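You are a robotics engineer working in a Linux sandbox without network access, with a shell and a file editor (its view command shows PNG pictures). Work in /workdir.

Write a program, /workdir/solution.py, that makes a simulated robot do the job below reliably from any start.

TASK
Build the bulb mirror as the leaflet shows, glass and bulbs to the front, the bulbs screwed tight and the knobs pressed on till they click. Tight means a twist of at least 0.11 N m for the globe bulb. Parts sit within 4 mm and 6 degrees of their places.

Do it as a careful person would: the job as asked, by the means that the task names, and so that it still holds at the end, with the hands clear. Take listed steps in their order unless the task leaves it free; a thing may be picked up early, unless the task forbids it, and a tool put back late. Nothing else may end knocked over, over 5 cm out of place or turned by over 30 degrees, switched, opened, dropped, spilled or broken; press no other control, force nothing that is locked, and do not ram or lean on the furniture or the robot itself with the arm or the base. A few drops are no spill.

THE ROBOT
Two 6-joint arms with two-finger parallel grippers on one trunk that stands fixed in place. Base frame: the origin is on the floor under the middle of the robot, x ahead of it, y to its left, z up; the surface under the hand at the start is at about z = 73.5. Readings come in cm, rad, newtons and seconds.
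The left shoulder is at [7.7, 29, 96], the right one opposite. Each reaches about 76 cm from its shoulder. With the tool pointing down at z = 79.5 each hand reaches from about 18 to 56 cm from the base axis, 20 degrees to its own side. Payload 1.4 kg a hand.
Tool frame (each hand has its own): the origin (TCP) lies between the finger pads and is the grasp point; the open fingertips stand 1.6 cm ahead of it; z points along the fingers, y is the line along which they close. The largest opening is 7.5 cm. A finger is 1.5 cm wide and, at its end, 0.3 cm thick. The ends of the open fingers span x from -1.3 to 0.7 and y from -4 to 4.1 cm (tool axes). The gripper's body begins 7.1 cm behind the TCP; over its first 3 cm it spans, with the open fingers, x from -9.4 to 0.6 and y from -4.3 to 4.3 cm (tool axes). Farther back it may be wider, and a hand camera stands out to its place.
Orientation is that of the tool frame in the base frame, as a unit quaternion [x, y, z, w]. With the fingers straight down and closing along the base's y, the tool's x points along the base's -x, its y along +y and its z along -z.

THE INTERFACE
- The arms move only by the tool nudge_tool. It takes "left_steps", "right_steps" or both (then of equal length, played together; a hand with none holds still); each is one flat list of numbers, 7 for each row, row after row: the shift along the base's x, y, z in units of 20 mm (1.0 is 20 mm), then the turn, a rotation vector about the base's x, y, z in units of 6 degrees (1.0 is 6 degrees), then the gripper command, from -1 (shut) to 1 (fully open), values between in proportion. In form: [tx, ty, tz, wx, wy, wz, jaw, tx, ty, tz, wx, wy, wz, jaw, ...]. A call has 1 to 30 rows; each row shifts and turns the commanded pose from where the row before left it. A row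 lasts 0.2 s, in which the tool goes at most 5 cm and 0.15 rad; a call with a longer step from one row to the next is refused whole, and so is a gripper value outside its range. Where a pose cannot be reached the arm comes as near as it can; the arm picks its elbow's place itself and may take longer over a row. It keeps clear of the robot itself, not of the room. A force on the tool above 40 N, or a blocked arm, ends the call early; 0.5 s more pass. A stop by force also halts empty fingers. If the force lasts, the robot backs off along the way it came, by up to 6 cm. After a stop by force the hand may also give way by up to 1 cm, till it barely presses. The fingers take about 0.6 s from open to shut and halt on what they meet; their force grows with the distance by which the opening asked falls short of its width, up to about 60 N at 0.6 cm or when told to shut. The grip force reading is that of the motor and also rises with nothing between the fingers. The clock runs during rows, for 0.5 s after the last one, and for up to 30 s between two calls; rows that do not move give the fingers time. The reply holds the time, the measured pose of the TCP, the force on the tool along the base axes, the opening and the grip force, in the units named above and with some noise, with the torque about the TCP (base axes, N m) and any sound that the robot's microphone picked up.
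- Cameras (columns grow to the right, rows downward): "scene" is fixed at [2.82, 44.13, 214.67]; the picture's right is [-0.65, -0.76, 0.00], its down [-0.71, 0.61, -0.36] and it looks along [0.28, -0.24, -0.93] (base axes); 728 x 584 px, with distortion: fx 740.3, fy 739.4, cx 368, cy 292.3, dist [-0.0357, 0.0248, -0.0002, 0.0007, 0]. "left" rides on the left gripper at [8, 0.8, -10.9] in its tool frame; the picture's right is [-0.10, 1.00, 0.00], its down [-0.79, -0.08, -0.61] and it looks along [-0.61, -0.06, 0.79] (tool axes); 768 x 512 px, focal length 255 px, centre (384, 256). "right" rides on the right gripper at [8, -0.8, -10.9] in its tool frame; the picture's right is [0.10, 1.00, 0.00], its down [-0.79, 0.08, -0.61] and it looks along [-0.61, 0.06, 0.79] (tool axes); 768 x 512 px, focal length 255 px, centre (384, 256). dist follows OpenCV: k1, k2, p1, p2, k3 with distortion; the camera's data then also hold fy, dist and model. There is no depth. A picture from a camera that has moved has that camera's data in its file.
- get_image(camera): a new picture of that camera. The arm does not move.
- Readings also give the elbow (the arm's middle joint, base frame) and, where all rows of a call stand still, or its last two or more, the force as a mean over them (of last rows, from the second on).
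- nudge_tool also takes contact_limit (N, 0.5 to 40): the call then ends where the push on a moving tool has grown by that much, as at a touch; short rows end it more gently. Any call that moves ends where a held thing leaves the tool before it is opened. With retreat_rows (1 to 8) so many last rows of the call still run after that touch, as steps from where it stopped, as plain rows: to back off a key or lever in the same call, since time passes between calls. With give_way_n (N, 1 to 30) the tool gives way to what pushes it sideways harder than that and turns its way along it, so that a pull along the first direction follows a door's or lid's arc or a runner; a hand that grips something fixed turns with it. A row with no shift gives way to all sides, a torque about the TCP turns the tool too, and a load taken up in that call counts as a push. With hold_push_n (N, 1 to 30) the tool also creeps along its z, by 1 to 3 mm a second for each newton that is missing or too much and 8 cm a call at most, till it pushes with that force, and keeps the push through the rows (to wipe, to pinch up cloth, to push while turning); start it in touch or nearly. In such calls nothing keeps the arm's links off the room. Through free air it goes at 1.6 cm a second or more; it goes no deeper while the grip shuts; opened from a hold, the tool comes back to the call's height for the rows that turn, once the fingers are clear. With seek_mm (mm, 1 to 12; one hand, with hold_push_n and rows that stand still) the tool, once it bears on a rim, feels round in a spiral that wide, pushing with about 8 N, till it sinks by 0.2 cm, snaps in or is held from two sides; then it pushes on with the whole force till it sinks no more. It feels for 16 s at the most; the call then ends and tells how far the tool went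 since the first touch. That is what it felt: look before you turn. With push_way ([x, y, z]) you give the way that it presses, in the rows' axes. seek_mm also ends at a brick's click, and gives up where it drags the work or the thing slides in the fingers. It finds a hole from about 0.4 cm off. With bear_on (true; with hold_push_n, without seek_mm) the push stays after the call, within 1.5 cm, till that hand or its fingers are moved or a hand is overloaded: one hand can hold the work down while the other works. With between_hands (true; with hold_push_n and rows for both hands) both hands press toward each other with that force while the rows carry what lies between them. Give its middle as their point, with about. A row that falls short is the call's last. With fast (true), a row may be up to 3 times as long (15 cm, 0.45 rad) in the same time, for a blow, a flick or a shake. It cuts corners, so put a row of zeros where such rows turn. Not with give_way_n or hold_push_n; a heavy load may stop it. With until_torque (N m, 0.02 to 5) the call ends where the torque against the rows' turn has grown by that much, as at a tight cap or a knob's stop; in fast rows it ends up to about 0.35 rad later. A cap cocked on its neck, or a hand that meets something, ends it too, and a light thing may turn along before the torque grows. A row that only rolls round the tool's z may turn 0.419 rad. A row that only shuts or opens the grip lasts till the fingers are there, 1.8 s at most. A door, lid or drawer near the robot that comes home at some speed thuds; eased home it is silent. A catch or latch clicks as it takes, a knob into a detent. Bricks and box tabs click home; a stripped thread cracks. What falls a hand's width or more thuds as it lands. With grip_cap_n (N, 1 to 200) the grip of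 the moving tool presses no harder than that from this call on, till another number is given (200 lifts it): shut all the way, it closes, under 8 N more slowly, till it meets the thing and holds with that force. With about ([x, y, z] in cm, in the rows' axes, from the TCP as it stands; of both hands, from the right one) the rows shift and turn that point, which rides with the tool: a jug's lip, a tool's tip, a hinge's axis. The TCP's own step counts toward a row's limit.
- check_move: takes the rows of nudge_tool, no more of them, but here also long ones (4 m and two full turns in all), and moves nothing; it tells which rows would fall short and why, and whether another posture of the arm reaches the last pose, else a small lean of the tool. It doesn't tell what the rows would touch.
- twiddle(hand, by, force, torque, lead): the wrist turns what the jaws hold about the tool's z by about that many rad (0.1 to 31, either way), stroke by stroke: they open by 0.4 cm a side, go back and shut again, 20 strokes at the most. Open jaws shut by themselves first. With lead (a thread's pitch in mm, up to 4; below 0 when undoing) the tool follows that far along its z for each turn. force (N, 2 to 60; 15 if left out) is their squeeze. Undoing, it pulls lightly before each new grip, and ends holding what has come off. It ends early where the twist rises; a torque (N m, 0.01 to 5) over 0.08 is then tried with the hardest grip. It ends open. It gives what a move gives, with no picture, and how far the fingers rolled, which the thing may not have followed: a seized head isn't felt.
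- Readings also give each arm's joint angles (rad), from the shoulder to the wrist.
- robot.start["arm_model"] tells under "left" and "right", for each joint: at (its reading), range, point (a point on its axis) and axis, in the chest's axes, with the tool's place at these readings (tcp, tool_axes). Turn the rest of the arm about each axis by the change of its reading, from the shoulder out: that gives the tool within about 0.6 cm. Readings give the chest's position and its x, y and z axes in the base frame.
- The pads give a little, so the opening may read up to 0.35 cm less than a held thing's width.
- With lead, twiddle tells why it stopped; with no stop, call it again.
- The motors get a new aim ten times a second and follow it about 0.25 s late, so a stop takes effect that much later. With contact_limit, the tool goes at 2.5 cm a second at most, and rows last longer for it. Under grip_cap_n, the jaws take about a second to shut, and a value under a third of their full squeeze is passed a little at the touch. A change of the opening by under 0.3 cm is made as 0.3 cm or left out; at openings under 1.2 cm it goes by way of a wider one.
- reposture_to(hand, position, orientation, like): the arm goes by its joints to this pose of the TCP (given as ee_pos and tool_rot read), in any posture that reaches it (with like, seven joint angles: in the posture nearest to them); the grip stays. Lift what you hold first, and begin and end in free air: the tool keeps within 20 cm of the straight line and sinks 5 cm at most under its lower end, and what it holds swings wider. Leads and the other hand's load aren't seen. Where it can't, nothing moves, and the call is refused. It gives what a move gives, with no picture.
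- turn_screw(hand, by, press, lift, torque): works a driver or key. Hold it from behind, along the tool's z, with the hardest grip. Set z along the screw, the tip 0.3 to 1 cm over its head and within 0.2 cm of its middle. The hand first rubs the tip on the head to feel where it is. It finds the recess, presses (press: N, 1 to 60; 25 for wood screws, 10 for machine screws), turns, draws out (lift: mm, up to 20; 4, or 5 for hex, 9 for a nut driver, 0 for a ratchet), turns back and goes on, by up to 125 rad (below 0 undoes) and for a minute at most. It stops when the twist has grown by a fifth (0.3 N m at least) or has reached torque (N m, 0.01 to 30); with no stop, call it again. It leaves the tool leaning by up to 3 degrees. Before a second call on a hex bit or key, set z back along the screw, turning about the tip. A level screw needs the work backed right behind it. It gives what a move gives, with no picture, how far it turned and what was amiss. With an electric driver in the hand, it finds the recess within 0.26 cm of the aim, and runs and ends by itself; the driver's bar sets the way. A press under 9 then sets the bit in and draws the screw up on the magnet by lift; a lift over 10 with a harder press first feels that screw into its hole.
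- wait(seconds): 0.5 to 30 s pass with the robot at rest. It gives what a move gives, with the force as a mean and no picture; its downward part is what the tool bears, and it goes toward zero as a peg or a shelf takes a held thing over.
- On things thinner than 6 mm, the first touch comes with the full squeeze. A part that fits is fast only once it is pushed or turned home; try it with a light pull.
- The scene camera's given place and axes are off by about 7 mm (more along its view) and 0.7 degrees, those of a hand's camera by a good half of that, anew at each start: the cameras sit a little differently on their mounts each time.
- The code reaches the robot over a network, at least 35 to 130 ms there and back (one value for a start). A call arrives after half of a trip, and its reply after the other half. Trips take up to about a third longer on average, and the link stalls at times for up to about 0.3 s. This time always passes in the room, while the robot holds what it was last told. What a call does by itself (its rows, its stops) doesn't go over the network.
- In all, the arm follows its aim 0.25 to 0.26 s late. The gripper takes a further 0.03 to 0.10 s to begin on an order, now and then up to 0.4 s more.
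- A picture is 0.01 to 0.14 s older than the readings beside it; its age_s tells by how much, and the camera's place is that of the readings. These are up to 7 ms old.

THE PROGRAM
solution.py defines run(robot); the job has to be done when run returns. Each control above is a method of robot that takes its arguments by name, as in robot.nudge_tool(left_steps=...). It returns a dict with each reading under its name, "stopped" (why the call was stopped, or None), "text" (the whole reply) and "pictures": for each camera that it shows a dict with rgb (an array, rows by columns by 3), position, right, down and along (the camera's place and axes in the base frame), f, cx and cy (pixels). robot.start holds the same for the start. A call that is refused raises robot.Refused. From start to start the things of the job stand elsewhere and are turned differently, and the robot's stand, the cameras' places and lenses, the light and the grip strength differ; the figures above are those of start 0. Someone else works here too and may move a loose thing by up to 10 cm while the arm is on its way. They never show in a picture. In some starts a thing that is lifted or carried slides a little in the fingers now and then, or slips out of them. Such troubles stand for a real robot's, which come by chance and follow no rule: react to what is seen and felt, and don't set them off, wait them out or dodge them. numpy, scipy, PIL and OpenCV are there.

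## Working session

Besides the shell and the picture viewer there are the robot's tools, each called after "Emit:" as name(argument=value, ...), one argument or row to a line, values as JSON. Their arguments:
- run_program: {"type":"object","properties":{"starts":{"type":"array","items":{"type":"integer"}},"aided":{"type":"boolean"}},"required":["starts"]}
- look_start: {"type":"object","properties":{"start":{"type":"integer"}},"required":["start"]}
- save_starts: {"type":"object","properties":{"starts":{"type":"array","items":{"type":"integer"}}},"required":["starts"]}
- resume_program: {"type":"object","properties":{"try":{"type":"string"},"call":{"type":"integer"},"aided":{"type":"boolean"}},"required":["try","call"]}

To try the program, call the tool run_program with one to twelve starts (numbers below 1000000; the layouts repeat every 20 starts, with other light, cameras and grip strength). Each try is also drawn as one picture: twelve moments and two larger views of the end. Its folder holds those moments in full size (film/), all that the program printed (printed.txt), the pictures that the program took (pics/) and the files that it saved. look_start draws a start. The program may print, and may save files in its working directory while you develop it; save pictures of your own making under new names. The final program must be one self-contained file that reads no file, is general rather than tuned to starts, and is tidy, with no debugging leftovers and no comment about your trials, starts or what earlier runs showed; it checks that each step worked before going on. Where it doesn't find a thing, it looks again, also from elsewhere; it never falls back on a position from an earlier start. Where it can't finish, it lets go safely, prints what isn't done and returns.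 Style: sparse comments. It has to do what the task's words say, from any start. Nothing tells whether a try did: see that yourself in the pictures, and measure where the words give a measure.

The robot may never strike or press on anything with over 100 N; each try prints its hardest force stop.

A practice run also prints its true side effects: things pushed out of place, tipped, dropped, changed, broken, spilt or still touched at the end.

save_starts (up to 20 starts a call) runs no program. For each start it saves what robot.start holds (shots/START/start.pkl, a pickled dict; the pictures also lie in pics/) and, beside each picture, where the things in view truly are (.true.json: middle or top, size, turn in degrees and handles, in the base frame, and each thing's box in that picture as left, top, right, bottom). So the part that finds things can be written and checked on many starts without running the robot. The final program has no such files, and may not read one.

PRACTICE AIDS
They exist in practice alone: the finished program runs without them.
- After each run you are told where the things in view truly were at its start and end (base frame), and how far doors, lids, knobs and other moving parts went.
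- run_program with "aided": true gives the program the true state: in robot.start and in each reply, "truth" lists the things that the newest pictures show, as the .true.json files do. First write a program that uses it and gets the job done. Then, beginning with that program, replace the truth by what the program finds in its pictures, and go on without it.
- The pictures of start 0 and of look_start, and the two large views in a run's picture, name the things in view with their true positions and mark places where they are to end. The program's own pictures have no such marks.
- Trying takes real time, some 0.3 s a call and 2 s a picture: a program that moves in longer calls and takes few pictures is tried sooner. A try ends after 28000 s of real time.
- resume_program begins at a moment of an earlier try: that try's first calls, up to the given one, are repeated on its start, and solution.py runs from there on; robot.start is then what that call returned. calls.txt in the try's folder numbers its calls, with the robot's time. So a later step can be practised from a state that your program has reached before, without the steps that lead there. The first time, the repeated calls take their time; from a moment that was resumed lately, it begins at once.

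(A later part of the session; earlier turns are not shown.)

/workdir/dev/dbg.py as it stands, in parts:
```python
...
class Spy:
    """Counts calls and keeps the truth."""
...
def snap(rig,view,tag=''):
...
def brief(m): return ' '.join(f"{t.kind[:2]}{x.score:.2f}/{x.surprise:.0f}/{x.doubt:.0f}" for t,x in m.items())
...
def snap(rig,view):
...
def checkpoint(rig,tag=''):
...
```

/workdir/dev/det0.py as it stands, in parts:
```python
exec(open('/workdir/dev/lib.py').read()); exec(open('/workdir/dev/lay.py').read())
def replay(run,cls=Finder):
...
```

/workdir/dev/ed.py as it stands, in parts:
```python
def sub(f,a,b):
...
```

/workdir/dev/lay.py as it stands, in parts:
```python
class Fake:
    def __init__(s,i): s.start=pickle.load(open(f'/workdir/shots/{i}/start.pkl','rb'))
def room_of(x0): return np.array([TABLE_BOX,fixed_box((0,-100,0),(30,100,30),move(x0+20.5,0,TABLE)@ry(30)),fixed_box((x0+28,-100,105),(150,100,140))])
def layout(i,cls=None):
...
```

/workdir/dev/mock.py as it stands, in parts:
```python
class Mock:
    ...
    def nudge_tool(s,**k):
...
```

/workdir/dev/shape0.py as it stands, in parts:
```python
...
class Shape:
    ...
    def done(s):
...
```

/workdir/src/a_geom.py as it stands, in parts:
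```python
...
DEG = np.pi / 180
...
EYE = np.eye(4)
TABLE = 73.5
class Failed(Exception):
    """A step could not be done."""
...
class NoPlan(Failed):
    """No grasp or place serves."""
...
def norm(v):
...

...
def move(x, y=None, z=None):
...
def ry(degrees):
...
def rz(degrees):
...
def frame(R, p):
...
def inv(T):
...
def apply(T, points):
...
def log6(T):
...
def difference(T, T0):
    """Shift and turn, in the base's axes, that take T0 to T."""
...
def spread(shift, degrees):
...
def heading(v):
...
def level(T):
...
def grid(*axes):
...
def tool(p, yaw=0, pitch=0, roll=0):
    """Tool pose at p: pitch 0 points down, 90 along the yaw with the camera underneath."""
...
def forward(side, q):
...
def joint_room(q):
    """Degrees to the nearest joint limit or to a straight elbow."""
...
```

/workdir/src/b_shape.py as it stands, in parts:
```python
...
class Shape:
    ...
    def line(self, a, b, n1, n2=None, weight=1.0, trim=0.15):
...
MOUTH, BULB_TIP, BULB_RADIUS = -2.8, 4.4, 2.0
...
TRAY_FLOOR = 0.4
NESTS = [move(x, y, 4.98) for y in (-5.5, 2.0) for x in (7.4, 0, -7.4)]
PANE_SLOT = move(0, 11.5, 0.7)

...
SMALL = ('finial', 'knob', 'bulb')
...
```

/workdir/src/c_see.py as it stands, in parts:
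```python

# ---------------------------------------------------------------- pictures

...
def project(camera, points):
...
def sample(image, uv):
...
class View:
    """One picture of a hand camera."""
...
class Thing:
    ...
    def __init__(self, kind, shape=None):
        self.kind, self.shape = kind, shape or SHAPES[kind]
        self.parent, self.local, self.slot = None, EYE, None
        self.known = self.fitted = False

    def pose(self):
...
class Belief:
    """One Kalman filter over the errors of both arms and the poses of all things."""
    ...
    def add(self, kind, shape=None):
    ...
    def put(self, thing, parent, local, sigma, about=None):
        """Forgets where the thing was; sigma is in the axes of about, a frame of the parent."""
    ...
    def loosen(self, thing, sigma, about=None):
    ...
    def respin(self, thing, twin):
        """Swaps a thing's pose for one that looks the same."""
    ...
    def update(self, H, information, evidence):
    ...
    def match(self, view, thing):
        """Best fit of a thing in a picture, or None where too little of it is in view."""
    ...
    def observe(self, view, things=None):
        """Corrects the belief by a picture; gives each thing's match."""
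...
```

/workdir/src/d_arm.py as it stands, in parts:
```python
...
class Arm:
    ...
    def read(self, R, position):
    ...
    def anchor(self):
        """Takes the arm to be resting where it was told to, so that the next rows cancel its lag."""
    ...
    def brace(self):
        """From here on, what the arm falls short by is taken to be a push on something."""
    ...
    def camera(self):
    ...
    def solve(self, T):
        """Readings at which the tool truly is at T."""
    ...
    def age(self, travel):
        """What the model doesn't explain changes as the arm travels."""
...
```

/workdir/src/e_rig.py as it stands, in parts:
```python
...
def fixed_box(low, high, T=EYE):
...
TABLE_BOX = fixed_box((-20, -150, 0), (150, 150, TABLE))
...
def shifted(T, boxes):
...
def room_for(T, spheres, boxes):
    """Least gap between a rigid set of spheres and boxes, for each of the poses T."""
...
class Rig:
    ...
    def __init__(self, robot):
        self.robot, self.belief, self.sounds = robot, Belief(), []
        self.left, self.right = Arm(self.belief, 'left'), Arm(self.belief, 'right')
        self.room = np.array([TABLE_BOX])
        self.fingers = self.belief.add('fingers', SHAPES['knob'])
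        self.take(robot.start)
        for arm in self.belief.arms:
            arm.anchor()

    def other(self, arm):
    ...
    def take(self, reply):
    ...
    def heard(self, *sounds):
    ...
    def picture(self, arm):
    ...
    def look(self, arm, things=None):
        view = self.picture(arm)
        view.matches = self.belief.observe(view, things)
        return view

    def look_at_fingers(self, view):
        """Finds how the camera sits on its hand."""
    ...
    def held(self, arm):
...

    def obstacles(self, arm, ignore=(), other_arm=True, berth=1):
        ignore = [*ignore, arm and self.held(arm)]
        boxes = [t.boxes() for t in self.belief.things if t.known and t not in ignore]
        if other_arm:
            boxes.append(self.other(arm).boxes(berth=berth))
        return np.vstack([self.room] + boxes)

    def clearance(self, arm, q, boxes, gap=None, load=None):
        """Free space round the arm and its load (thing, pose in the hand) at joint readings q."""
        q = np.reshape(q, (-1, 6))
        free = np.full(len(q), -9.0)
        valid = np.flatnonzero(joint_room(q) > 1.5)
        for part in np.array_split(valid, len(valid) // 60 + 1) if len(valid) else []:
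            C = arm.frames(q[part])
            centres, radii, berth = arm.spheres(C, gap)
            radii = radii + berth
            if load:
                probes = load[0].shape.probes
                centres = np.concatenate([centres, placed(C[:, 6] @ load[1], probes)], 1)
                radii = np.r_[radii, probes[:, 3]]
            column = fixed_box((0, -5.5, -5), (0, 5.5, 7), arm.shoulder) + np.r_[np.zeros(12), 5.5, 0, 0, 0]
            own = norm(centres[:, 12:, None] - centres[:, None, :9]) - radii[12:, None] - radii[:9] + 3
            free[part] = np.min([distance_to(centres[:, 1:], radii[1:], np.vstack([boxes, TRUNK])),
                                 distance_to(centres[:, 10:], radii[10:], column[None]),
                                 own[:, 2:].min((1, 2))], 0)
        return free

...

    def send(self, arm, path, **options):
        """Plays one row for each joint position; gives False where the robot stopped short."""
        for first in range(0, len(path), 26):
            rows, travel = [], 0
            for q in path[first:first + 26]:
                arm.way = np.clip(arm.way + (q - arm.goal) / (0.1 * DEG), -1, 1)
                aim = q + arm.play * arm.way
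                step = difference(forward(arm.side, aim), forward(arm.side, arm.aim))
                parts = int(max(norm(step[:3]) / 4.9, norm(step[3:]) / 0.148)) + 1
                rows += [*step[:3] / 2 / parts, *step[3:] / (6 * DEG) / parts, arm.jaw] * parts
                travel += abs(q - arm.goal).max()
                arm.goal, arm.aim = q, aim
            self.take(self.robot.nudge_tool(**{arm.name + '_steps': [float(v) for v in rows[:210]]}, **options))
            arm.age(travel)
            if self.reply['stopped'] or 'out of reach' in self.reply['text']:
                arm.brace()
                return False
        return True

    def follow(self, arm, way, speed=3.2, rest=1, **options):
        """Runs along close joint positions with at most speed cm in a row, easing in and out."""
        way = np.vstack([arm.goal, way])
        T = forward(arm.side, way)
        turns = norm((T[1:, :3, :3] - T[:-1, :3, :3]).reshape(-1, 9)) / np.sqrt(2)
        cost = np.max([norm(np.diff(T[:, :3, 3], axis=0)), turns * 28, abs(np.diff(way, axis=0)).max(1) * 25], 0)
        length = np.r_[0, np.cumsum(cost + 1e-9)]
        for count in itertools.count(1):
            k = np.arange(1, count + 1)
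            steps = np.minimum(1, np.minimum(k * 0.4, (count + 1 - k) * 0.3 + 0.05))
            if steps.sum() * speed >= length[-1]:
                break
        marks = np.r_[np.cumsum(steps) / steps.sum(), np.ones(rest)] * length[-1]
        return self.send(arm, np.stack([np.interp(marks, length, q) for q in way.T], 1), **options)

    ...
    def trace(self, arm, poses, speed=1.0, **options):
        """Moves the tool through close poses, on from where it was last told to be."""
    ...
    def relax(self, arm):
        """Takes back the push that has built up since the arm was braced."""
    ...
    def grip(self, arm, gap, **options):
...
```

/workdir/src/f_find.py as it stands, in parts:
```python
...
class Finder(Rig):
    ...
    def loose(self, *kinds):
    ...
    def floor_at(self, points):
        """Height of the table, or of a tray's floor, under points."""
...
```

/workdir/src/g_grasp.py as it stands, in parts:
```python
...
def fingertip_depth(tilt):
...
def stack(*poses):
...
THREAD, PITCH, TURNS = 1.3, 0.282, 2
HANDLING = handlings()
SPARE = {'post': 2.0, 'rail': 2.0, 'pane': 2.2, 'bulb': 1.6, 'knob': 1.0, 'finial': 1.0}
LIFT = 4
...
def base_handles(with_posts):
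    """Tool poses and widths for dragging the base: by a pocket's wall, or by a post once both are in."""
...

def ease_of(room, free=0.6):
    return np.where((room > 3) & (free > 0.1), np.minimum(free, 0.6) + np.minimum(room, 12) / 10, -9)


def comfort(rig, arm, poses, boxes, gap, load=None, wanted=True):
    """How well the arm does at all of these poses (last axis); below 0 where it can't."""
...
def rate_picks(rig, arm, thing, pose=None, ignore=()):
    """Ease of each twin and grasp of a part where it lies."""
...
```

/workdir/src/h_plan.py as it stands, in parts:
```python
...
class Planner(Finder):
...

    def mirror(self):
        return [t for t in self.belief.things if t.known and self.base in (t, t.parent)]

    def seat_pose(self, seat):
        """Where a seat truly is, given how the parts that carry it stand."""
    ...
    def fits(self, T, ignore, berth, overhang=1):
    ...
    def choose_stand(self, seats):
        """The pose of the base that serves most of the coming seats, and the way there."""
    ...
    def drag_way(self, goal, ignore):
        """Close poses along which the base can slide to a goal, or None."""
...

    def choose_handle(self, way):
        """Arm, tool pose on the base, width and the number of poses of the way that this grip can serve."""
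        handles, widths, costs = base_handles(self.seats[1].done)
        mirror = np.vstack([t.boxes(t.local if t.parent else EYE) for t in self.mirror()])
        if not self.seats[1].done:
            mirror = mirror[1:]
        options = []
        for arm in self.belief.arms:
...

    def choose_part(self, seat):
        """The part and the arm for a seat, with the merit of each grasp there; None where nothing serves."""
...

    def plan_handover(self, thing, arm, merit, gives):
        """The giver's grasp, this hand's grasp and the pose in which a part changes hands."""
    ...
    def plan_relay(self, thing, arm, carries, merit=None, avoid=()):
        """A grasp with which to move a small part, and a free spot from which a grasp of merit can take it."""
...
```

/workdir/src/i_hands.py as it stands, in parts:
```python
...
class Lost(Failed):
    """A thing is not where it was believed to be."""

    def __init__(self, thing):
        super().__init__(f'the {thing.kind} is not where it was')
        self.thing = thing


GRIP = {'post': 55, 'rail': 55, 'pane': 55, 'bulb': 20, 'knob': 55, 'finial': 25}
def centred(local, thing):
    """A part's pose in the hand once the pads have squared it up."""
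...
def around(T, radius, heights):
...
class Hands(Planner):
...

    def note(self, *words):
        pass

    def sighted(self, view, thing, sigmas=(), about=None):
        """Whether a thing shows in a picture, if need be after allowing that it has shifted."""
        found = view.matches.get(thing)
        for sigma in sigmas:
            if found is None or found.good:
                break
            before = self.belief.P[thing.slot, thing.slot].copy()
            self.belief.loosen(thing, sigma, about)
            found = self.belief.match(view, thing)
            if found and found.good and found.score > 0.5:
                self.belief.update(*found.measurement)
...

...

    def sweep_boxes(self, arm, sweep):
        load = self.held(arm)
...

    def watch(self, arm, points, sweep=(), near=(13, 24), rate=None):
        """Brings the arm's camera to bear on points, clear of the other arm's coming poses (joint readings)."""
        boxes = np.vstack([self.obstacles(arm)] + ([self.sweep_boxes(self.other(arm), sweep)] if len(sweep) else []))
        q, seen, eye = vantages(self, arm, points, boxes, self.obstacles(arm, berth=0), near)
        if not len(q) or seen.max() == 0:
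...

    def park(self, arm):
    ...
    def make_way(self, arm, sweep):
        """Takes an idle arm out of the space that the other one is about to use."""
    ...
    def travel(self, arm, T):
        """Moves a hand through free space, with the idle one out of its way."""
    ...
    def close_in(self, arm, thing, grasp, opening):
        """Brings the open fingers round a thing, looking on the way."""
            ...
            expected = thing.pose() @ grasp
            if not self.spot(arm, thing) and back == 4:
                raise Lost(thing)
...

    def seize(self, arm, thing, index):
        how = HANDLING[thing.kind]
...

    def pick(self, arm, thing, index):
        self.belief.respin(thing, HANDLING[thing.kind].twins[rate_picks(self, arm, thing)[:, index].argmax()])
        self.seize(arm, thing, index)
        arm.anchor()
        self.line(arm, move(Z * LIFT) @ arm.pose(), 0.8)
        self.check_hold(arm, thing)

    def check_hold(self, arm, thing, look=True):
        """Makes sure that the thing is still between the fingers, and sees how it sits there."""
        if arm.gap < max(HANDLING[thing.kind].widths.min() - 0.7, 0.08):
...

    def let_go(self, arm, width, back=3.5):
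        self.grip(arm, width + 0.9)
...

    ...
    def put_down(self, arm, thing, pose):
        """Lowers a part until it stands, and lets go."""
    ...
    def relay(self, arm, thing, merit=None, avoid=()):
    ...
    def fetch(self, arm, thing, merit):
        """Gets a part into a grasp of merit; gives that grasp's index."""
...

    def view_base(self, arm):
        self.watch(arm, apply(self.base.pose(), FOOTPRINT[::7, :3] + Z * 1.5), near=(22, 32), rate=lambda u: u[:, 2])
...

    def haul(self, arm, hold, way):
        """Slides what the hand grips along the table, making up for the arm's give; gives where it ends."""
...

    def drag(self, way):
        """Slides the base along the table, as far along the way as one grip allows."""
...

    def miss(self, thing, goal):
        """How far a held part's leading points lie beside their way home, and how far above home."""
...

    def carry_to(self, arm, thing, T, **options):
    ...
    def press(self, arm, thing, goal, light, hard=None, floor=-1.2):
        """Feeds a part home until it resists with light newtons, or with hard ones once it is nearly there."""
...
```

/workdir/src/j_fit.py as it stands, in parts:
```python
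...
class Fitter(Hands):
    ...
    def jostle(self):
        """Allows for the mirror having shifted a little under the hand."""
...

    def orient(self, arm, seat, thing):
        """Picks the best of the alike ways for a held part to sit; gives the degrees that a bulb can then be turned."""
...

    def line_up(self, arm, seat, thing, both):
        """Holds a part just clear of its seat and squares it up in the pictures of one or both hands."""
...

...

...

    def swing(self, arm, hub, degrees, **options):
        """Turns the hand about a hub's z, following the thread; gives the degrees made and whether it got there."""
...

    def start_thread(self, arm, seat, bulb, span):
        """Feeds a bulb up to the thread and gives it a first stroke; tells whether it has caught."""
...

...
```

```bash
cd /workdir; python - <<'E'
exec(open('/workdir/dev/ed.py').read())
f='src/e_rig.py'
sub(f,"        self.room = np.array([TABLE_BOX])\n","        self.room, self.hazards = np.array([TABLE_BOX]), []\n")
span(f,"    def obstacles(","    def clearance(","""    def obstacles(self, arm, ignore=(), other_arm=True, sight=False):
        ignore = [*ignore, arm and self.held(arm)]
        boxes = [t.boxes() for t in self.belief.things if t.known and t not in ignore]
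        if other_arm:
            boxes.append(self.other(arm).boxes(berth=not sight))
        return np.vstack([self.room] + boxes + ([] if sight else self.hazards))

""")
span(f,"    def send(","    def follow(",'''    def send(self, arm, path, **options):
        """Plays one row for each joint position; gives False where the robot stopped short."""
        rows = []
        arm.age(abs(np.diff([arm.goal, *path], axis=0)).max(1).sum())
        for q in path:
            arm.way = np.clip(arm.way + (q - arm.goal) / (0.1 * DEG), -1, 1)
            aim = q + arm.play * arm.way
            step = difference(forward(arm.side, aim), forward(arm.side, arm.aim))
            parts = int(max(norm(step[:3]) / 4.9, norm(step[3:]) / 0.148)) + 1
            rows += [[*step[:3] / 2 / parts, *step[3:] / (6 * DEG) / parts, arm.jaw]] * parts
            arm.goal, arm.aim = q, aim
        for part in np.array_split(rows, (len(rows) + 29) // 30):
            self.take(self.robot.nudge_tool(**{arm.name + '_steps': part.ravel().tolist()}, **options))
            if self.reply['stopped'] or 'out of reach' in self.reply['text']:
                arm.brace()
                return False
        return True

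''')
g='src/g_grasp.py'
sub(g,"def ease_of(","""def rim_handles():
    x, tilt, flip = grid((0, -1.5, 1.5, -3, 3, -5, 5, -7.5, 7.5), (-20, 0, 20), (0, 180))
    T = move(x, -15.8, TRAY_FLOOR + 0.35 + fingertip_depth(tilt)) @ ry(180 + tilt) @ rz(flip) @ move(0.3, 0, 0)
    return T, np.full(len(T), 0.5), abs(x) / 5 + abs(tilt) / 40


def ease_of(""")
h='src/h_plan.py'
sub(h,'''    def mirror(self):
        return [t for t in self.belief.things if t.known and self.base in (t, t.parent)]
''','''    def group(self, thing):
        return [t for t in self.belief.things if t.known and thing in (t, t.parent)]

    def mirror(self):
        return self.group(self.base)

    def free_arms(self):
        return [arm for arm in self.belief.arms if not self.held(arm)]
''')
span(h,"    def choose_handle(","    def choose_part(",'''    def choose_handle(self, thing, way):
        """Arm, tool pose on the base or tray, width and the number of poses of the way that this grip can serve."""
        handles, widths, costs = base_handles(self.seats[1].done) if thing is self.base else rim_handles()
        riders = np.vstack([t.boxes(EYE if t is thing else t.local) for t in self.group(thing)])
        if thing is not self.base:
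            riders = np.delete(riders, 2, 0)
        elif not self.seats[1].done:
            riders = riders[1:]
        options = []
        for arm in self.free_arms():
            boxes = self.obstacles(arm, self.group(thing), other_arm=False)
            room = joint_room(arm.solve(way[:, None, None] @ stack(handles, handles @ move(0, 0, -4))))
            for k in np.flatnonzero(room[0].min(1) > 4):
                count = 0
                for i in sorted({*range(0, len(way), 3), len(way) - 1}):
                    T = way[i] @ handles[k] @ move(0, 0, [0, -4])
                    near = np.vstack([boxes, shifted(way[i], riders)])
                    if room[i, k].min() < 4 or self.clearance(arm, arm.solve(T), near, widths[k] + 1.2).min() < 0.1:
                        break
                    count = i + 1
                ease = min(room[:max(count, 1), k].min(), 12) / 10
                options.append((count / len(way) * 8 + ease - costs[k], arm, handles[k], widths[k], count))
        best = max(options, key=lambda option: option[0], default=None)
        if best is None or best[-1] < min(4, len(way)):
            raise NoPlan(f'no hand can move the {thing.kind}')
        return best[1:]

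    def tray_pull(self):
        """How far the bulb tray has to come forward for a hand to get a square grip on the pane."""
        tray, home = self.bulb_tray, self.bulb_tray.local
        for pull in (0, 3, 5, 6.5, 8, 9.5, 10.5):
            tray.local = home @ move(0, -pull, 0)
            count = max([(rate_picks(self, arm, pane) > 1.2).sum()
                         for pane in self.loose('pane') for arm in self.belief.arms], default=99)
            if count >= 12:
                break
        tray.local = home
        return pull

''')
i='src/i_hands.py'
sub(i,"self.obstacles(arm, berth=0)","self.obstacles(arm, sight=True)")
span(i,"    def note(","    def sighted(",'''    def note(self, *words):
        pass

    def send(self, arm, path, **options):
        through = super().send(arm, path, **options)
        for hand in self.belief.arms:
            thing = self.held(hand)
            if thing and hand.gap < max(HANDLING[thing.kind].widths.min() - 0.7, 0.08):
                self.belief.put(thing, None, thing.pose(), spread(3, 30))
                raise Lost(thing, dropped=True)
        return through

''')
sub(i,"""    def __init__(self, thing):
        super().__init__(f'the {thing.kind} is not where it was')
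        self.thing = thing""","""    def __init__(self, thing, dropped=False):
        super().__init__(f'the {thing.kind} ' + ('has slipped from the fingers' if dropped else 'is not where it was'))
        self.thing, self.dropped = thing, dropped""")
span(i,"    def sighted(","    def sweep_boxes(",'''    def sighted(self, view, thing, shifts=()):
        """Whether a thing shows in a picture, if need be after allowing for shifts (what, how much, about where)."""
        found = view.matches.get(thing)
        for shift in shifts:
            if found is None or found.good:
                break
            before = self.belief.P.copy()
            self.belief.loosen(*shift)
            found = self.belief.match(view, thing)
            if found and found.good and found.score > 0.5:
                self.belief.update(*found.measurement)
                view.matches.update(self.belief.observe(view))
            else:
                self.belief.P = before
            found = view.matches.get(thing)
        return bool(found and found.good)

    def spot(self, arm, thing):
        """Looks at a thing that lies on the table or is held."""
        if isinstance(thing.parent, Arm):
            shifts = [(thing, spread((k, 0.02, k), (1, 8 * k, 1)), EYE) for k in (0.25, 0.7)]
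        else:
            shifts = [(t, spread((k, k, 0.03), (0.2, 0.2, 4 * k))) for k in (0.4, 1.2) for t in (thing.parent, thing) if t]
            if thing.kind == 'bulb' and thing.parent:
                shifts = [(thing, spread(0.02, (12, 12, 0)), thing.local @ PIVOT)] + shifts[::2]
        return self.sighted(self.look(arm), thing, shifts)

''')
sub('src/b_shape.py',"PANE_SLOT =","PIVOT = move(0, 0, -3.8)\nPANE_SLOT =")
span(i,"    def pick(","    def let_go(",'''    def pick(self, arm, thing, index):
        self.belief.respin(thing, HANDLING[thing.kind].twins[rate_picks(self, arm, thing)[:, index].argmax()])
        self.seize(arm, thing, index)
        thing.origin = thing.pose()
        arm.anchor()
        self.line(arm, move(Z * LIFT) @ arm.pose(), 0.8)
        self.spot(arm, thing)

''')
sub('src/c_see.py',"self.parent, self.local, self.slot = None, EYE, None\n        self.known = self.fitted = False","self.parent, self.local, self.origin, self.slot, self.known = None, EYE, EYE, None, False")
s=open('/workdir/'+i).read().replace("self.check_hold(","self.spot("); open('/workdir/'+i,'w').write(s)
span(i,"    def view_base(","    def haul(",'''    def look_over(self, arm, thing, near=(16, 28)):
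        """Takes a good look at a thing from somewhere else."""
        probes = thing.shape.probes
        points = apply(thing.pose(), probes[:: len(probes) // 20 + 1, :3])
        self.watch(arm, np.vstack([points + Z * (0.3 + probes[0, 3]), around(move(points.mean(0)), 2.5, [1.5])]),
                   near=near, rate=lambda u: u[:, 2] + 0.3 * self.belief.rng.normal(size=len(u)))
        return self.spot(arm, thing)

''')
span(i,"    def drag(","    def miss(",'''    def drag(self, thing, way):
        """Slides the base or a tray along the table, as far along the way as one grip allows."""
        arm, handle, width, count = self.choose_handle(thing, way)
        self.note('drag', arm.name, count, len(way))
        self.make_way(self.other(arm), arm.solve(way[:count:4] @ handle))
        self.close_in(arm, thing, handle, width + 1.3)
        if not max(width - 0.5, 0.05) < self.grip(arm, 0, grip_cap_n=55) < width + 0.4:
            self.let_go(arm, width + 0.3)
            raise Lost(thing)
        hold = inv(thing.pose()) @ arm.pose()
        self.belief.put(thing, None, self.haul(arm, hold, way[1:count]), spread((0, 0, 0.05), 0.2))
        self.belief.loosen(thing, spread((0.5, 0.5, 0), (0, 0, 4)), move(arm.pose()[:3, 3]))
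        self.let_go(arm, width + 0.3, 4)
        if not self.spot(arm, thing) and not self.look_over(arm, thing, (22, 32)):
            raise Lost(thing)

''')
j='src/j_fit.py'
span(j,"    def line_up(","    def swing(",'''    def line_up(self, arm, seat, thing):
        """Holds a part just clear of its seat and squares it up in the pictures of both hands; gives the onlooker."""
        how, viewer = seat.how, self.other(arm)
        host = seat.hosts[0].thing if seat.hosts else self.base
        slipped = spread((0.06, 0.01, 0.06), (0.2, 1, 0.2))

        def at(height):
            return self.seat_pose(seat) @ move(0, 0, how.stroke + height)

        self.travel(arm, at(2.0) @ inv(thing.local))
        self.belief.loosen(thing, slipped, EYE)
        self.spot(arm, thing)
        seen = self.mirror_seen()
        sweep = arm.solve(at(np.linspace(-how.stroke, 2, 4)) @ inv(thing.local))
        sweep = [*sweep, arm.solve(at(-how.stroke) @ inv(thing.local) @ move(0, 0, -4))]
        if thing.kind == 'bulb':
            sweep += list(arm.solve(at(0) @ rz(-np.arange(30, 151, 30)) @ inv(thing.local)))
        sweep = [q for q in sweep if joint_room(q) > 0]
        keys = how.keys if thing.kind in ('pane', 'rail') else how.keys.mean(0)[None]
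        self.carry_to(arm, thing, at(1.2))
        for key in keys[np.argsort(-norm(apply(at(0), keys) - viewer.shoulder[:3, 3]))]:
            R = at(0)[:3, :3]
            doubt = R.T @ self.belief.doubt(thing, host, apply(at(0), key)) @ R
            weak = R[:, :2] @ np.linalg.eigh(doubt[:2, :2])[1][:, 1]
            slope = 0.5 if thing.kind in ('post', 'pane') else 0.15
            watching = self.watch(viewer, around(at(0) @ move(key), 2.2, (0.2, 1.6)), sweep,
                                  rate=lambda u: -2 * abs(u @ R[:, 2] - slope) - 1.5 * abs(u @ weak))
            if watching:
                self.spot(viewer, thing)
                seen = self.mirror_seen() or seen
            self.note('seen', arm, thing, self.seat_pose(seat))
        if not seen:
            raise Lost(self.base)
        if not watching:
            self.make_way(viewer, sweep)
        self.carry_to(arm, thing, at(0.7))
        self.look(arm)
        if watching:
            self.spot(viewer, thing)
        for _ in range(4):
            self.carry_to(arm, thing, at(0.3))
            self.note('near', arm, thing, self.seat_pose(seat))
            if self.miss(thing, self.seat_pose(seat))[0] < (0.13 if thing.kind in SMALL else 0.1):
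                break
        return viewer if watching else arm

''')
sub(j,"    def orient(",'''    def mirror_seen(self):
        """Whether the newest picture shows the mirror, perhaps a little off its place."""
        shifts = [(self.base, spread((k, k, 0), (0, 0, 4 * k))) for k in (0.3, 1.0)]
        parts = [t for t in self.mirror() if t in self.view.matches and t.kind in ('base', 'post', 'rail')]
        return any(self.view.matches[t].good for t in parts) or any(self.sighted(self.view, t, shifts) for t in parts)

    def orient(''')
sub(f,"""        view = self.picture(arm)
        view.matches""","""        self.view = view = self.picture(arm)
        view.matches""")
sub(f,"self.robot, self.belief, self.sounds = robot, Belief(), []","self.robot, self.belief, self.sounds, self.view = robot, Belief(), [], None")
span(j,"    def start_thread(",None,'''    def start_thread(self, arm, seat, bulb, viewer, span):
        """Feeds a bulb up to the thread and gives it a first stroke; tells whether that went as it should."""
        start = TURNS * PITCH
        self.press(arm, bulb, lambda: self.seat_pose(seat), 2.8, floor=start - 0.5)
        if self.miss(bulb, self.seat_pose(seat))[1] > start + 0.3:
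            self.relax(arm)
            return False
        hub = frame(self.seat_pose(seat)[:3, :3], bulb.pose()[:3, 3])
        angle, _ = self.swing(arm, hub, -span, speed=2.5, until_torque=0.3)
        self.note('first', arm, bulb, self.seat_pose(seat), angle)
        if angle < 40:
            self.swing(arm, hub, angle + 10, speed=2.5)
            return False
        arm.anchor()
        self.line(arm, move(hub[:3, 2] * np.clip(arm.force @ hub[:3, 2] / 12, 0, 0.35)) @ arm.pose())
        self.belief.loosen(bulb, spread((0.1, 0.02, 0.1), 2), EYE)
        self.jostle()
        self.spot(viewer, bulb)
        self.note('started', arm, bulb, self.seat_pose(seat))
        if self.miss(bulb, self.seat_pose(seat))[1] < start + 0.25:
            return True
        self.swing(arm, hub, angle + 10, speed=2.5)
        return False

    def has_caught(self, arm, seat, bulb, viewer):
        """Whether a bulb that has been let go stays straight; one that sags is gripped again."""
        self.jostle()
        self.belief.loosen(bulb, spread(0, (5, 5, 0)), bulb.local @ PIVOT)
        for eye in {arm, viewer}:
            self.look(eye)
        sag = norm(apply(inv(self.seat_pose(seat)), bulb.pose()[:3, 3])[:2])
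        self.note('released', arm, bulb, self.seat_pose(seat), sag * 10)
        return sag < 0.3

    def tighten(self, arm, seat, bulb, viewer, grasp, span):
        """Screws a bulb in until the twist has stopped strokes running; gives False, holding it, if it never caught."""
        turned, stops = span, 0
        for stroke in range(26):
            self.grip(arm, 2 * BULB_RADIUS + 1.0)
            if stroke < 2 and not self.has_caught(arm, seat, bulb, viewer):
                self.step(arm, frame(arm.pose()[:3, :3], bulb.pose()[:3, 3]))
                self.clasp(arm, bulb, 2 * BULB_RADIUS)
                return False
            hub = frame(self.seat_pose(seat)[:3, :3], bulb.pose()[:3, 3])
            now = heading((inv(hub) @ arm.pose() @ inv(grasp))[:3, 0])
            arm.anchor()
            self.trace(arm, hub @ rz(np.linspace(now, 0, int(abs(now) / 2) + 3)[1:]) @ grasp, 3.6)
            if stroke < 1 or norm(arm.force) > 4:
                self.sighted(self.look(arm), bulb, [(bulb, spread(0.15, 0.2))])
                hub = frame(self.seat_pose(seat)[:3, :3], bulb.pose()[:3, 3])
            if norm(difference(hub @ grasp, arm.pose())[:3]) > 0.17:
                self.step(arm, hub @ grasp)
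            squeeze = GRIP['bulb'] + (12 if turned > 540 * TURNS else 0)
            if abs(self.grip(arm, 0, grip_cap_n=squeeze) - 2 * BULB_RADIUS) > 0.6:
                self.let_go(arm, 2 * BULB_RADIUS)
                raise Lost(bulb)
            angle, through = self.swing(arm, hub, -span, speed=1.5 if stops else 3.2, until_torque=0.2 + 0.04 * stops)
            self.note('stroke', stroke, round(angle), round(turned + angle), through, arm.force @ hub[:3, :3], arm.gap)
            advance = min(angle, max(360 * TURNS - turned, 0)) / 360 * PITCH
            bulb.local, turned = bulb.local @ move(0, 0, -advance), turned + angle
            stops = 0 if through else stops + 1 if angle < 45 else 1
            if stops >= (2 if turned > 270 * TURNS else 4):
                return True
        self.let_go(arm, 2 * BULB_RADIUS)
        raise Failed('a bulb does not get tight')

    def fix(self, seat, thing, height=0.0):
        home = inv(self.base.pose()) @ self.seat_pose(seat) @ move(0, 0, height)
        self.belief.put(thing, self.base, home, spread((0.04, 0.04, 0.15), (0.6, 0.6, 0.5)), home)
        seat.thing = thing

    def insert(self, arm, seat, thing, viewer, span):
        """Slides or screws a lined-up part home; tells whether it got there."""
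        if thing.kind == 'bulb':
            if not self.start_thread(arm, seat, thing, viewer, span):
                return False
            grasp = frame(inv(thing.local)[:3, :3], np.zeros(3))
            self.fix(seat, thing, (TURNS - span / 360) * PITCH)
            return self.tighten(arm, seat, thing, viewer, grasp, span)
        self.press(arm, thing, lambda: self.seat_pose(seat), 4, 36 if thing.kind == 'knob' else 7)
        self.relax(arm)
        if thing.kind == 'knob':
            home = self.heard('snap', 'click')
        else:
            self.belief.loosen(thing, spread((0.15, 0.02, 0.15), (0.6, 2, 0.6)), EYE)
            self.jostle()
            self.spot(viewer, thing)
            home = self.miss(thing, self.seat_pose(seat))[1] < 0.4
        self.note('pressed', arm, thing, self.seat_pose(seat))
        if home:
            self.fix(seat, thing)
        return home

    def withdraw(self, arm, seat, thing):
        goal = self.seat_pose(seat)
        arm.anchor()
        self.line(arm, move(goal[:3, 2] * (seat.how.stroke + 2 - self.miss(thing, goal)[1])) @ arm.pose(), 0.8)
        self.belief.loosen(thing, spread((0.1, 0.02, 0.1), (1, 3, 1)), EYE)
        self.jostle()
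        self.spot(arm, thing)

    def fit(self, arm, seat, thing):
        """Puts a held part into its seat, lets go and sees that it stays."""
        for _ in range(4):
            span = self.orient(arm, seat, thing)
            viewer = self.line_up(arm, seat, thing)
            self.note('lined up')
            if self.insert(arm, seat, thing, viewer, span):
                break
            self.withdraw(arm, seat, thing)
        else:
            raise Failed(f'the {thing.kind} does not go in')
        self.let_go(arm, arm.gap + 0.1 + 0.2 * (thing.kind == 'bulb'))
        seat.done = True
        self.jostle()
        if not any(self.in_seat(self.look(eye), seat) for eye in (arm, viewer)):
            raise Lost(thing)
        self.note('left', arm, thing, self.base.pose() @ seat.local)

    def in_seat(self, view, seat):
        thing = seat.thing
        seen = self.sighted(view, thing, [(thing, spread((0.1, 0.1, 0.5), 1), thing.local)])
        return seen and max(self.miss(thing, self.seat_pose(seat))) < 0.45
''')
span(i,"    def seize(","    def pick(",'''    def clasp(self, arm, thing, width):
        """Shuts the fingers on a part."""
        if not max(width - 0.5, 0.08) < self.grip(arm, 0, grip_cap_n=GRIP[thing.kind]) < width + 0.35:
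            self.let_go(arm, max(width, arm.gap))
            raise Lost(thing)
        local = centred(inv(arm.pose()) @ thing.pose(), thing)
        self.belief.put(thing, arm, local, spread((0.12, 0.04, 0.12), (0.6, 2, 0.6)), EYE)

    def seize(self, arm, thing, index):
        how = HANDLING[thing.kind]
        self.close_in(arm, thing, how.grasps[index], how.widths[index] + SPARE[thing.kind])
        self.note('grasp', arm, thing, thing.pose() @ how.grasps[index])
        self.clasp(arm, thing, how.widths[index])

''')
E
cat > src/k_build.py <<'E'


# ---------------------------------------------------------------- the job

OVERVIEWS = [(29, 36, 103, 5, 12, 0), (30, 12, 102, -25, 12, 0), (34, 24, 103, -10, 24, 0), (38, 14, 98, -25, 6, -45),
             (33, 46, 98, 20, 5, -30), (26, 28, 99, 0, 5, 0), (36, 40, 102, 10, 24, 20)]


class Builder(Fitter):
    """Works through the leaflet."""

    def __init__(self, robot):
        super().__init__(robot)
        self.tray_home, self.placed = None, False

    def overview(self):
        """Finds the trays and the base from high above."""
        large = [self.bulb_tray, self.base, self.frame_tray]
        self.hazards = [fixed_box((17, -100, 0), (150, 100, TABLE + 17.5)), fixed_box((55, -100, 0), (150, 100, 140))]
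        for arm in self.belief.arms:
            self.look_at_fingers(View(arm, self.robot.start['pictures'][arm.name]['rgb']))
            self.park(arm)
        for k, (x, y, z, yaw, pitch, roll) in enumerate(OVERVIEWS):
            for arm in self.belief.arms:
                self.travel(arm, tool((x, y * arm.side + 4, z), yaw * arm.side, pitch, roll * arm.side))
                view = self.picture(arm)
                self.look_at_fingers(view)
                self.belief.observe(view)
                for thing in large:
                    if not thing.known and self.find(view, thing) and thing is self.bulb_tray:
                        self.unpack(view)
                self.note('overview', view)
            if k and all(thing.known for thing in large):
                self.hazards = []
                return
        raise Failed(f'the {next(thing.kind for thing in large if not thing.known)} is nowhere to be seen')

    def unpack(self, view):
        """The bulbs and the pane come in holders on their tray."""
        self.belief.put(self.belief.add('pane'), self.bulb_tray, PANE_SLOT, spread((0.25, 0.1, 0.05), (0.7, 0.2, 0.3)))
        for nest in NESTS:
            bulb = self.belief.add('bulb')
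            self.belief.put(bulb, self.bulb_tray, nest, spread(0.08, (1.5, 1.5, 0)), nest @ PIVOT)
        self.belief.observe(view, self.group(self.bulb_tray))

    def survey(self):
        """Finds all parts. The arms keep to the strip of table that the trays take up."""
        self.overview()
        (x, right, _), left = self.bulb_tray.pose()[:3, 3], self.frame_tray.pose()[1, 3]
        self.front_edge, self.middle = x - 17, (left + right) / 2
        self.area = np.array([(x - 18, right - 24), (x + 20, left + 22)])
        self.room = np.array([TABLE_BOX, fixed_box((0, -100, 0), (30, 100, 30), move(x + 20.5, 0, TABLE) @ ry(30)),
                              fixed_box((x + 28, -100, 105), (150, 100, 140))])
        for tray, kinds, spot in ((self.frame_tray, ('rail', 'post', 'post'), (0, 0, 0)),
                                  (self.frame_tray, ('finial', 'finial'), (6, -10, 0)),
                                  (self.bulb_tray, ('knob', 'knob'), (0, -9, 0))):
            self.seek([self.belief.add(kind) for kind in kinds], apply(tray.pose(), spot), 30)
        for arm in self.belief.arms:
            self.look_over(arm, self.base, (22, 32))

    def seek(self, wanted, near, radius, height=6):
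        """Searches the table for things, outward from a place and from ever new viewpoints."""
        cells = np.stack(grid(*[np.arange(a + 2, b, 3) for a, b in self.area.T], [TABLE + 3.5]), 1)
        need = np.exp(-norm(cells[:, :2] - near[:2]) / 10)
        self.hazards = [fixed_box((-radius, -radius, 0), (radius, radius, height), move(*near[:2], TABLE))]
        try:
            for _ in range(12):
                target = cells[need.argmax()]
                arm = min(self.free_arms(), key=lambda a: norm(a.shoulder[:3, 3] - target) + self.belief.rng.normal(0, 4))
                reach = 8 if wanted[0].kind in SMALL else 13
                self.watch(arm, cells[norm(cells - target) < reach], near=(14 + reach, 22 + reach), rate=lambda u: 2 * u[:, 2])
                view = self.look(arm)
                for thing in wanted:
                    if not thing.known and not self.find(view, thing):
                        break
                else:
                    return True
                uv, depth = project(view.arm.camera(), cells)
                need[(sample(view.mask, uv) == 0) & (depth > 0) & (depth < 35)] *= 0.3
                need[norm(cells - target) < 5] *= 0.5
            return False
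        finally:
            self.hazards = []

    def back_off(self):
        """Opens the empty hands and draws them out of tight places."""
        for arm in self.free_arms():
            if arm.jaw < -0.9:
                self.grip(arm, arm.gap + 1.2)
            arm.anchor()
            ways = [move(Z * up) @ arm.pose() @ move(0, 0, -back) for up, back in ((0, 0), (0, 4), (4, 0), (3, 3), (7, 2))]
            free = self.clearance(arm, arm.solve(np.array(ways)), self.obstacles(arm))
            if free[0] < 2 and free.max() > free[0] + 0.5:
                self.line(arm, ways[free.argmax()])

    def recover(self, thing, dropped):
        """Finds a thing again that was moved or has fallen."""
        seat = next((seat for seat in self.seats if seat.thing is thing), None)
        place, group = thing.pose()[:3, 3], self.group(thing)
        thing.known = not dropped
        self.back_off()
        arm = min(self.free_arms(), key=lambda a: norm(a.shoulder[:3, 3] - place))
        for _ in range(0 if dropped else 1 + bool(seat) + (thing.kind not in PATTERNS)):
            if self.look_over(arm, thing):
                if seat and not (seat.done and self.in_seat(self.view, seat)):
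                    seat.done, seat.thing = False, None
                    self.belief.put(thing, None, thing.pose(), spread(0.1, 1))
                return
        if seat:
            seat.done, seat.thing = False, None
        for member in group:
            member.known = False
        if thing.kind not in PATTERNS or not self.seek([thing], place, 14, 27 if len(group) > 1 else 6):
            raise Failed(f'the {thing.kind} cannot be found')
        for member in group:
            member.known = True

    def slide(self, thing, goal, way_to, slack=1.2):
        for _ in range(5):
            left = difference(goal, thing.pose())
            way = None if norm(left[:2]) < slack and abs(left[5]) < 4 * DEG else way_to(goal)
            if way is None:
                break
            self.drag(thing, way)

    def move_tray(self, goal):
        """Slides the bulb tray straight along its length, with all that stands on it."""
        tray = self.bulb_tray
        for thing in self.loose('knob', 'finial'):
            local = inv(tray.pose()) @ thing.pose()
            if (abs(local[:2, 3]) < (13, 16)).all():
                self.belief.put(thing, tray, local, spread((0.3, 0.3, 0.03), 0.2))
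        for _ in range(2):
            start = level(tray.pose())
            shift = apply(inv(start), goal[:3, 3])[1]
            if abs(shift) > 1.0:
                self.drag(tray, start @ move(0, np.linspace(0, shift, int(abs(shift) / 0.6) + 2), 0))

    def relocate(self, seat):
        """Moves the base to where the hands can work on it, clearing small parts out of its way."""
        way = self.choose_stand([s for s in self.seats[self.seats.index(seat):]])
        self.note('stand', way[-1][:2, 3], heading(way[-1][:3, 1]))
        swept = [self.base.boxes(T) for T in way]
        for thing in self.loose('knob', 'finial'):
            if room_for(thing.pose(), thing.shape.probes, np.vstack(swept)) < 0.8:
                arm = max(self.free_arms(), key=lambda a: (rate_picks(self, a, thing) - HANDLING[thing.kind].costs).max())
                self.relay(arm, thing, avoid=swept)
        self.slide(self.base, way[-1], lambda goal: self.drag_way(goal, []))
        self.placed = True

    def fill(self, seat):
        """Does one step of the leaflet, from whatever state the last attempt has left."""
        for arm in self.belief.arms:
            if self.held(arm):
                try:
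                    return self.fit(arm, seat, self.held(arm))
                except NoPlan:
                    self.put_back(arm)
        if not self.loose(seat.kind):
            raise Failed(f'a {seat.kind} is missing')
        if not self.seats[2].done and (pull := self.tray_pull()):
            self.tray_home = self.bulb_tray.pose() if self.tray_home is None else self.tray_home
            self.move_tray(self.bulb_tray.pose() @ move(0, -min(pull, 11.5 - self.tray_offset()), 0))
        choice = self.choose_part(seat) if self.placed else None
        for _ in range(2):
            if choice is None:
                self.relocate(seat)
                choice = self.choose_part(seat)
        if choice is None:
            raise NoPlan(f'no hand can fit the {seat.kind}')
        thing, arm, merit = choice
        self.note('seat', self.seats.index(seat), seat.kind, arm.name)
        self.fetch(arm, thing, merit)
        self.note('fetched')
        self.fit(arm, seat, thing)

    def tray_offset(self):
        return 0 if self.tray_home is None else norm(difference(self.bulb_tray.pose(), self.tray_home)[:2])

    def put_back(self, arm):
        """Lays a held part down where it came from, or on a free spot."""
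        thing, rng = self.held(arm), self.belief.rng
        how, poses = HANDLING[thing.kind], [thing.origin]
        if thing.kind not in ('pane', 'bulb'):
            spots = np.c_[rng.uniform(self.area[0] + 4, self.area[1] - 4, (300, 2)), np.zeros(300)]
            spots[:, 2] = self.floor_at(spots)
            poses += list(move(spots) @ rz(rng.uniform(0, 360, 300)) @ PATTERNS[thing.kind][0].rests[0])
        boxes = self.obstacles(arm, other_arm=False)
        free = room_for(move(Z * 0.5) @ np.array(poses), thing.shape.probes, boxes) > 0.3
        poses = (np.array(poses)[free | (np.arange(len(poses)) == 0)][:, None] @ how.twins).reshape(-1, 4, 4)
        T = poses @ inv(thing.local)
        ease = comfort(self, arm, stack(T, move(Z * 2.5) @ T, T @ move(0, 0, -3.5)), boxes, arm.gap + 1.2)
        if ease.max() < 0:
            raise NoPlan(f'there is no place to put the {thing.kind} down')
        self.put_down(arm, thing, poses[(ease > 0).argmax()])

    def persist(self, task, done, tries=7):
        """Repeats a task, dealing with what went wrong, until it is done."""
        lost = None
        for _ in range(tries):
            try:
                if lost:
                    thing, dropped, lost = lost.thing, lost.dropped, None
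                    self.recover(thing, dropped)
                if not done():
                    task()
            except Lost as trouble:
                lost = trouble
                self.note('trouble', trouble)
            except Failed as trouble:
                self.note('trouble', trouble)
                self.back_off()
            if done() and not lost:
                return True
        return False

    def inspect(self):
        """Looks the finished mirror over; raises Lost for a part that isn't in its place."""
        unseen = [seat for seat in self.seats if seat.done]
        for k in range(6):
            if k > 1 and not unseen:
                return
            arm = self.belief.arms[k % 2]
            points = [apply(self.seat_pose(s), Z * (1 if s.kind in SMALL else 2)) for s in unseen or self.seats]
            front = -self.base.pose()[:3, 1]
            self.watch(arm, np.array(points) + 2.5 * front, near=(22, 32), rate=lambda u: u @ front)
            view = self.look(arm)
            unseen = [seat for seat in unseen if not self.in_seat(view, seat)]
        if unseen:
            raise Lost(unseen[0].thing)

    def build(self):
        self.survey()
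        self.note('surveyed')
        self.assemble()

    def assemble(self):
        for _ in range(2):
            for seat in self.seats:
                if not self.persist(lambda: self.fill(seat), lambda: seat.done) and seat.kind not in SMALL:
                    return
                if self.seats[2].done:
                    self.persist(lambda: self.move_tray(self.tray_home), lambda: self.tray_offset() < 2, 2)
                self.note('done')
            self.persist(self.inspect, lambda: False, 1)
            if all(seat.done for seat in self.seats):
                return

    def stand_down(self):
        """Puts down what is held and takes the hands clear."""
        for arm in self.belief.arms:
            self.persist(lambda: self.put_back(arm), lambda: not self.held(arm), 2)
        self.persist(lambda: self.move_tray(self.tray_home), lambda: self.tray_offset() < 2, 2)
        for arm in self.free_arms():
            try:
                self.park(arm)
            except Failed:
                self.back_off()
E
cat > dev/common.py <<'E'

class Dev(Builder):
    def look(s,arm,things=None):
        v=super().look(arm,things); snap(s,v)
        print('  look',s.robot.calls,arm.name[0],brief(v.matches))
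        return v
    def find(s,v,t):
        ok=super().find(v,t)
        if ok: print('  found',t.kind,t.pose()[:3,3],heading(t.pose()[:3,0]).round())
        return ok
    def note(s,tag,*w):
        if tag in('lined up','fetched','done','surveyed'): return checkpoint(s,tag)
        if tag=='overview': return snap(s,w[0])
        if tag=='trouble':
            import traceback; return print('TROUBLE',s.robot.calls,repr(w[0]),' < '.join(f.name for f in traceback.extract_tb(w[0].__traceback__)[:0:-1]))
        if len(w)<3 or not isinstance(w[1],Thing): return print(tag.upper() if tag in('seat','stand') else tag,*w)
        arm,thing,goal=w[:3]
        if tag=='grasp': d=log6(inv(goal)@arm.pose()); return print(tag,thing.kind,s.robot.calls,d[:3],d[3:]/DEG)
        d=log6(inv(goal)@thing.pose()); key=HANDLING[thing.kind].keys[0]; R=goal[:3,:3]
        sd=np.sqrt(np.diag(R.T@s.belief.doubt(thing,s.base,apply(thing.pose(),key))@R))
        print(tag,s.robot.calls,'d',d[:3],(d[3:]/DEG).round(1),'sd',(sd*10).round(1),'F',arm.force@R,'gap',arm.gap,*['%.1f'%v for v in w[3:]])
def guarded(f):
    def run(robot):
        try: f(robot)
        except Exception:
            import traceback; print(traceback.format_exc()[-900:])
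    return run
E
cat > dev/x9.py <<'E'
LIMIT=900
@guarded
def run(robot):
    s=Dev(Spy(robot)); s.survey(); checkpoint(s,'surveyed')
    print('missing',[t.kind for t in s.belief.things if not t.known])
E
cat > dev/plan0.py <<'E'
exec(open('/workdir/dev/lib.py').read()); exec(open('/workdir/dev/lay.py').read())
f=lambda T:'(%.0f,%.0f|%.0f)'%(*T[:2,3],heading(T[:3,1]))
for i in map(int,sys.argv[1:]):
    t0=time.time(); s,P=layout(i); out=[]; home=s.bulb_tray.local
    try:
        pull=s.tray_pull()
        if pull:
            for t in P['knob']: s.belief.put(t,s.bulb_tray,inv(home)@t.pose(),np.zeros(6))
            way=home@move(0,np.linspace(0,-pull,12),0); a,G,w,n=s.choose_handle(s.bulb_tray,way); out.append('PULL%g%s%d'%(pull,a.name[0],n)); s.bulb_tray.local=way[-1]
        for k,seat in enumerate(s.seats):
            how=seat.how
            if k==3: s.bulb_tray.local=home
            for att in range(2):
                c=s.choose_part(seat) if (k or att) else None
                if c: break
                way=s.choose_stand(s.seats[k:]); out.append('STAND'+f(way[-1])+('!' if not s.fits(way[2:],[],0.1,7).all() else ''))
                for _ in range(6):
                    if len(way)<2: break
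                    a,G,w,n=s.choose_handle(s.base,way); out.append('d%s%d/%d'%(a.name[0],n,len(way))); s.base.local=way[n-1]; way=way[n-1:]
            thing,arm,merit=c; tag=seat.kind[:2]+arm.name[0].upper()+'%.1f'%merit.max(); ease=rate_picks(s,arm,thing).max(0)
            if (merit+np.where(ease>0,ease/2,-20)).max()<(-2 if thing.kind=='rail' else max(merit.max()-.5,-2)):
                if thing.kind in SMALL: g,T=s.plan_relay(thing,arm,ease-how.costs,merit); tag+='+relay'
                else: a,b,T=s.plan_handover(thing,arm,merit,rate_picks(s,s.other(arm),thing).max(0)-how.costs); tag+='+hand'
            out.append(tag); s.belief.put(thing,s.base,seat.local,np.zeros(6)); seat.thing=thing; seat.done=True
    except Failed as e: out.append('FAIL '+str(e))
    print(i,'%.0fs'%(time.time()-t0),' '.join(out),flush=True)
E
sed -i 's/; rig.base=P\[.base.\]\[0\]//' dev/lay.py
(timeout 560 python dev/plan0.py 0 1 2 3 4 5 6 7 8 9 > /tmp/o1 2>&1 &  timeout 560 python dev/plan0.py 10 11 12 13 14 15 16 17 18 19 > /tmp/o2 2>&1; wait; cat /tmp/o1 /tmp/o2)
```

```text
0 5s PULL3r12 STAND(48,18|-60) dl9/9 poR1.7+hand poL1.7 STAND(48,18|30) dl34/34 paL0.7+hand raL1.4 fiL1.4 fiL1.6 knL1.0 knL1.0 buR0.8 buR0.7 buR1.7 buR1.9 buR1.9 buR1.9
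1 5s STAND(43,11|20) dl36/36 poL1.7 poL1.7 paL1.2+hand raL1.2 fiL1.4 fiL1.6 knL1.0 knL1.0+relay STAND(45,13|10) dl5/5 buL0.3 buR0.8 buR1.3 buL1.5 buR1.9 buR1.9
2 2s STAND(44,2|-60) dl52/53 dl2/2 poL1.7 poL1.7 FAIL there is no place for the mirror from which a pane can be fitted
3 5s STAND(38,5|30) dl24/24 poL1.7 poL1.6 paL1.3+hand raL0.9 fiL1.4 fiL1.6 knL0.8 knL1.0+relay STAND(46,7|10) FAIL no hand can move the base
4 5s STAND(42,8|20) dl42/42 poL1.7 poL1.7 paL1.3+hand raL1.1 fiL1.4 fiL1.6 knL1.0 knL1.0+relay STAND(46,8|10) dr7/7 buR0.8 buR0.7 buR1.3 buR1.3 buR1.9 buR1.9
5 2s STAND(38,-3|0) dl3/3 poL1.7 poL1.7 FAIL there is no place for the mirror from which a pane can be fitted
6 2s PULL9.5r12 STAND(52,-4|60) dr31/51 dl21/21 poR1.7+hand poR1.7+hand FAIL there is no place for the mirror from which a pane can be fitted
7 2s PULL8r12 STAND(51,10|-50) dl17/17 poR1.7+hand FAIL there is no place for the mirror from which a post can be fitted
8 2s PULL10.5r12 STAND(50,-4|60) dl26/26 poR1.7+hand poR1.7+hand FAIL there is no place for the mirror from which a pane can be fitted
9 4s PULL3r12 STAND(49,13|-60) dr28/28 poR1.7+hand poL1.7 STAND(47,13|30) dl34/34 paL1.1+hand raL1.2 fiL1.4 fiL1.6 knL1.0 knL1.0 buR0.8 buR0.7 buR1.5 buR1.5 buR1.9 buR1.9
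10 6s STAND(39,2|10) dr46/46 poL1.7 poL1.7 paL1.1+hand raL1.3 fiR1.6 fiL1.6 knL1.0 knL1.0+relay STAND(47,2|0) dr13/13 buR0.8 buR0.8 buR1.6 buR1.2 buR1.9 buR1.9
11 5s STAND(41,8|20) dl57/57 poL1.7 poL1.7 paL1.3+hand raL1.0 fiL1.4 fiL1.6 knL1.0 knL1.0+relay STAND(45,8|10) dr7/7 buL0.6 buL0.8 buR1.3 buR1.2 buR1.9 buR1.9
12 2s STAND(44,2|-60) dr22/22 poL1.7 poL1.7 FAIL there is no place for the mirror from which a pane can be fitted
13 2s STAND(42,-5|-50) dl49/62 dr14/14 poL1.7 poL1.7 FAIL there is no place for the mirror from which a pane can be fitted
14 4s STAND(37,-5|-60) dr24/24 poL1.7 poL1.7 paR1.3 raL0.8 fiL1.5 fiR1.4 knL1.0 knR0.8+relay STAND(45,-1|0) FAIL no hand can move the base
15 2s PULL5r12 STAND(45,3|10) dl49/49 poL1.7 poL1.7 FAIL there is no place for the mirror from which a pane can be fitted
16 5s STAND(37,-2|0) dl8/8 poL1.7 poL1.7 paR0.6+hand raL1.4 fiR1.6 fiL1.6 knL0.8 knR0.8+relay STAND(45,6|0) dl13/13 buR0.6 buR0.7 buR1.5 buR1.2 buR1.9 buR1.9
17 5s STAND(39,-0|-10) dl30/30 poL1.7 poL1.7 paR0.9 raL1.2 fiR1.6 fiL1.6 knL1.0 knL1.0+relay buR0.0 STAND(43,6|0) dl10/10 buR0.7 buR1.5 buR1.2 buR1.9 buR1.9
18 2s PULL9.5r12 STAND(56,17|-40) dl11/11 poR1.6+hand FAIL there is no place for the mirror from which a post can be fitted
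19 6s STAND(43,11|20) dl20/20 poL1.7 poL1.7 paL1.0+hand raL1.2 fiL1.4 fiL1.6 knL1.0+relay knL1.0+relay STAND(45,9|0) dl9/9 buR0.4 buR0.8 buR1.2 buL1.5 buR1.9 buR1.9
```

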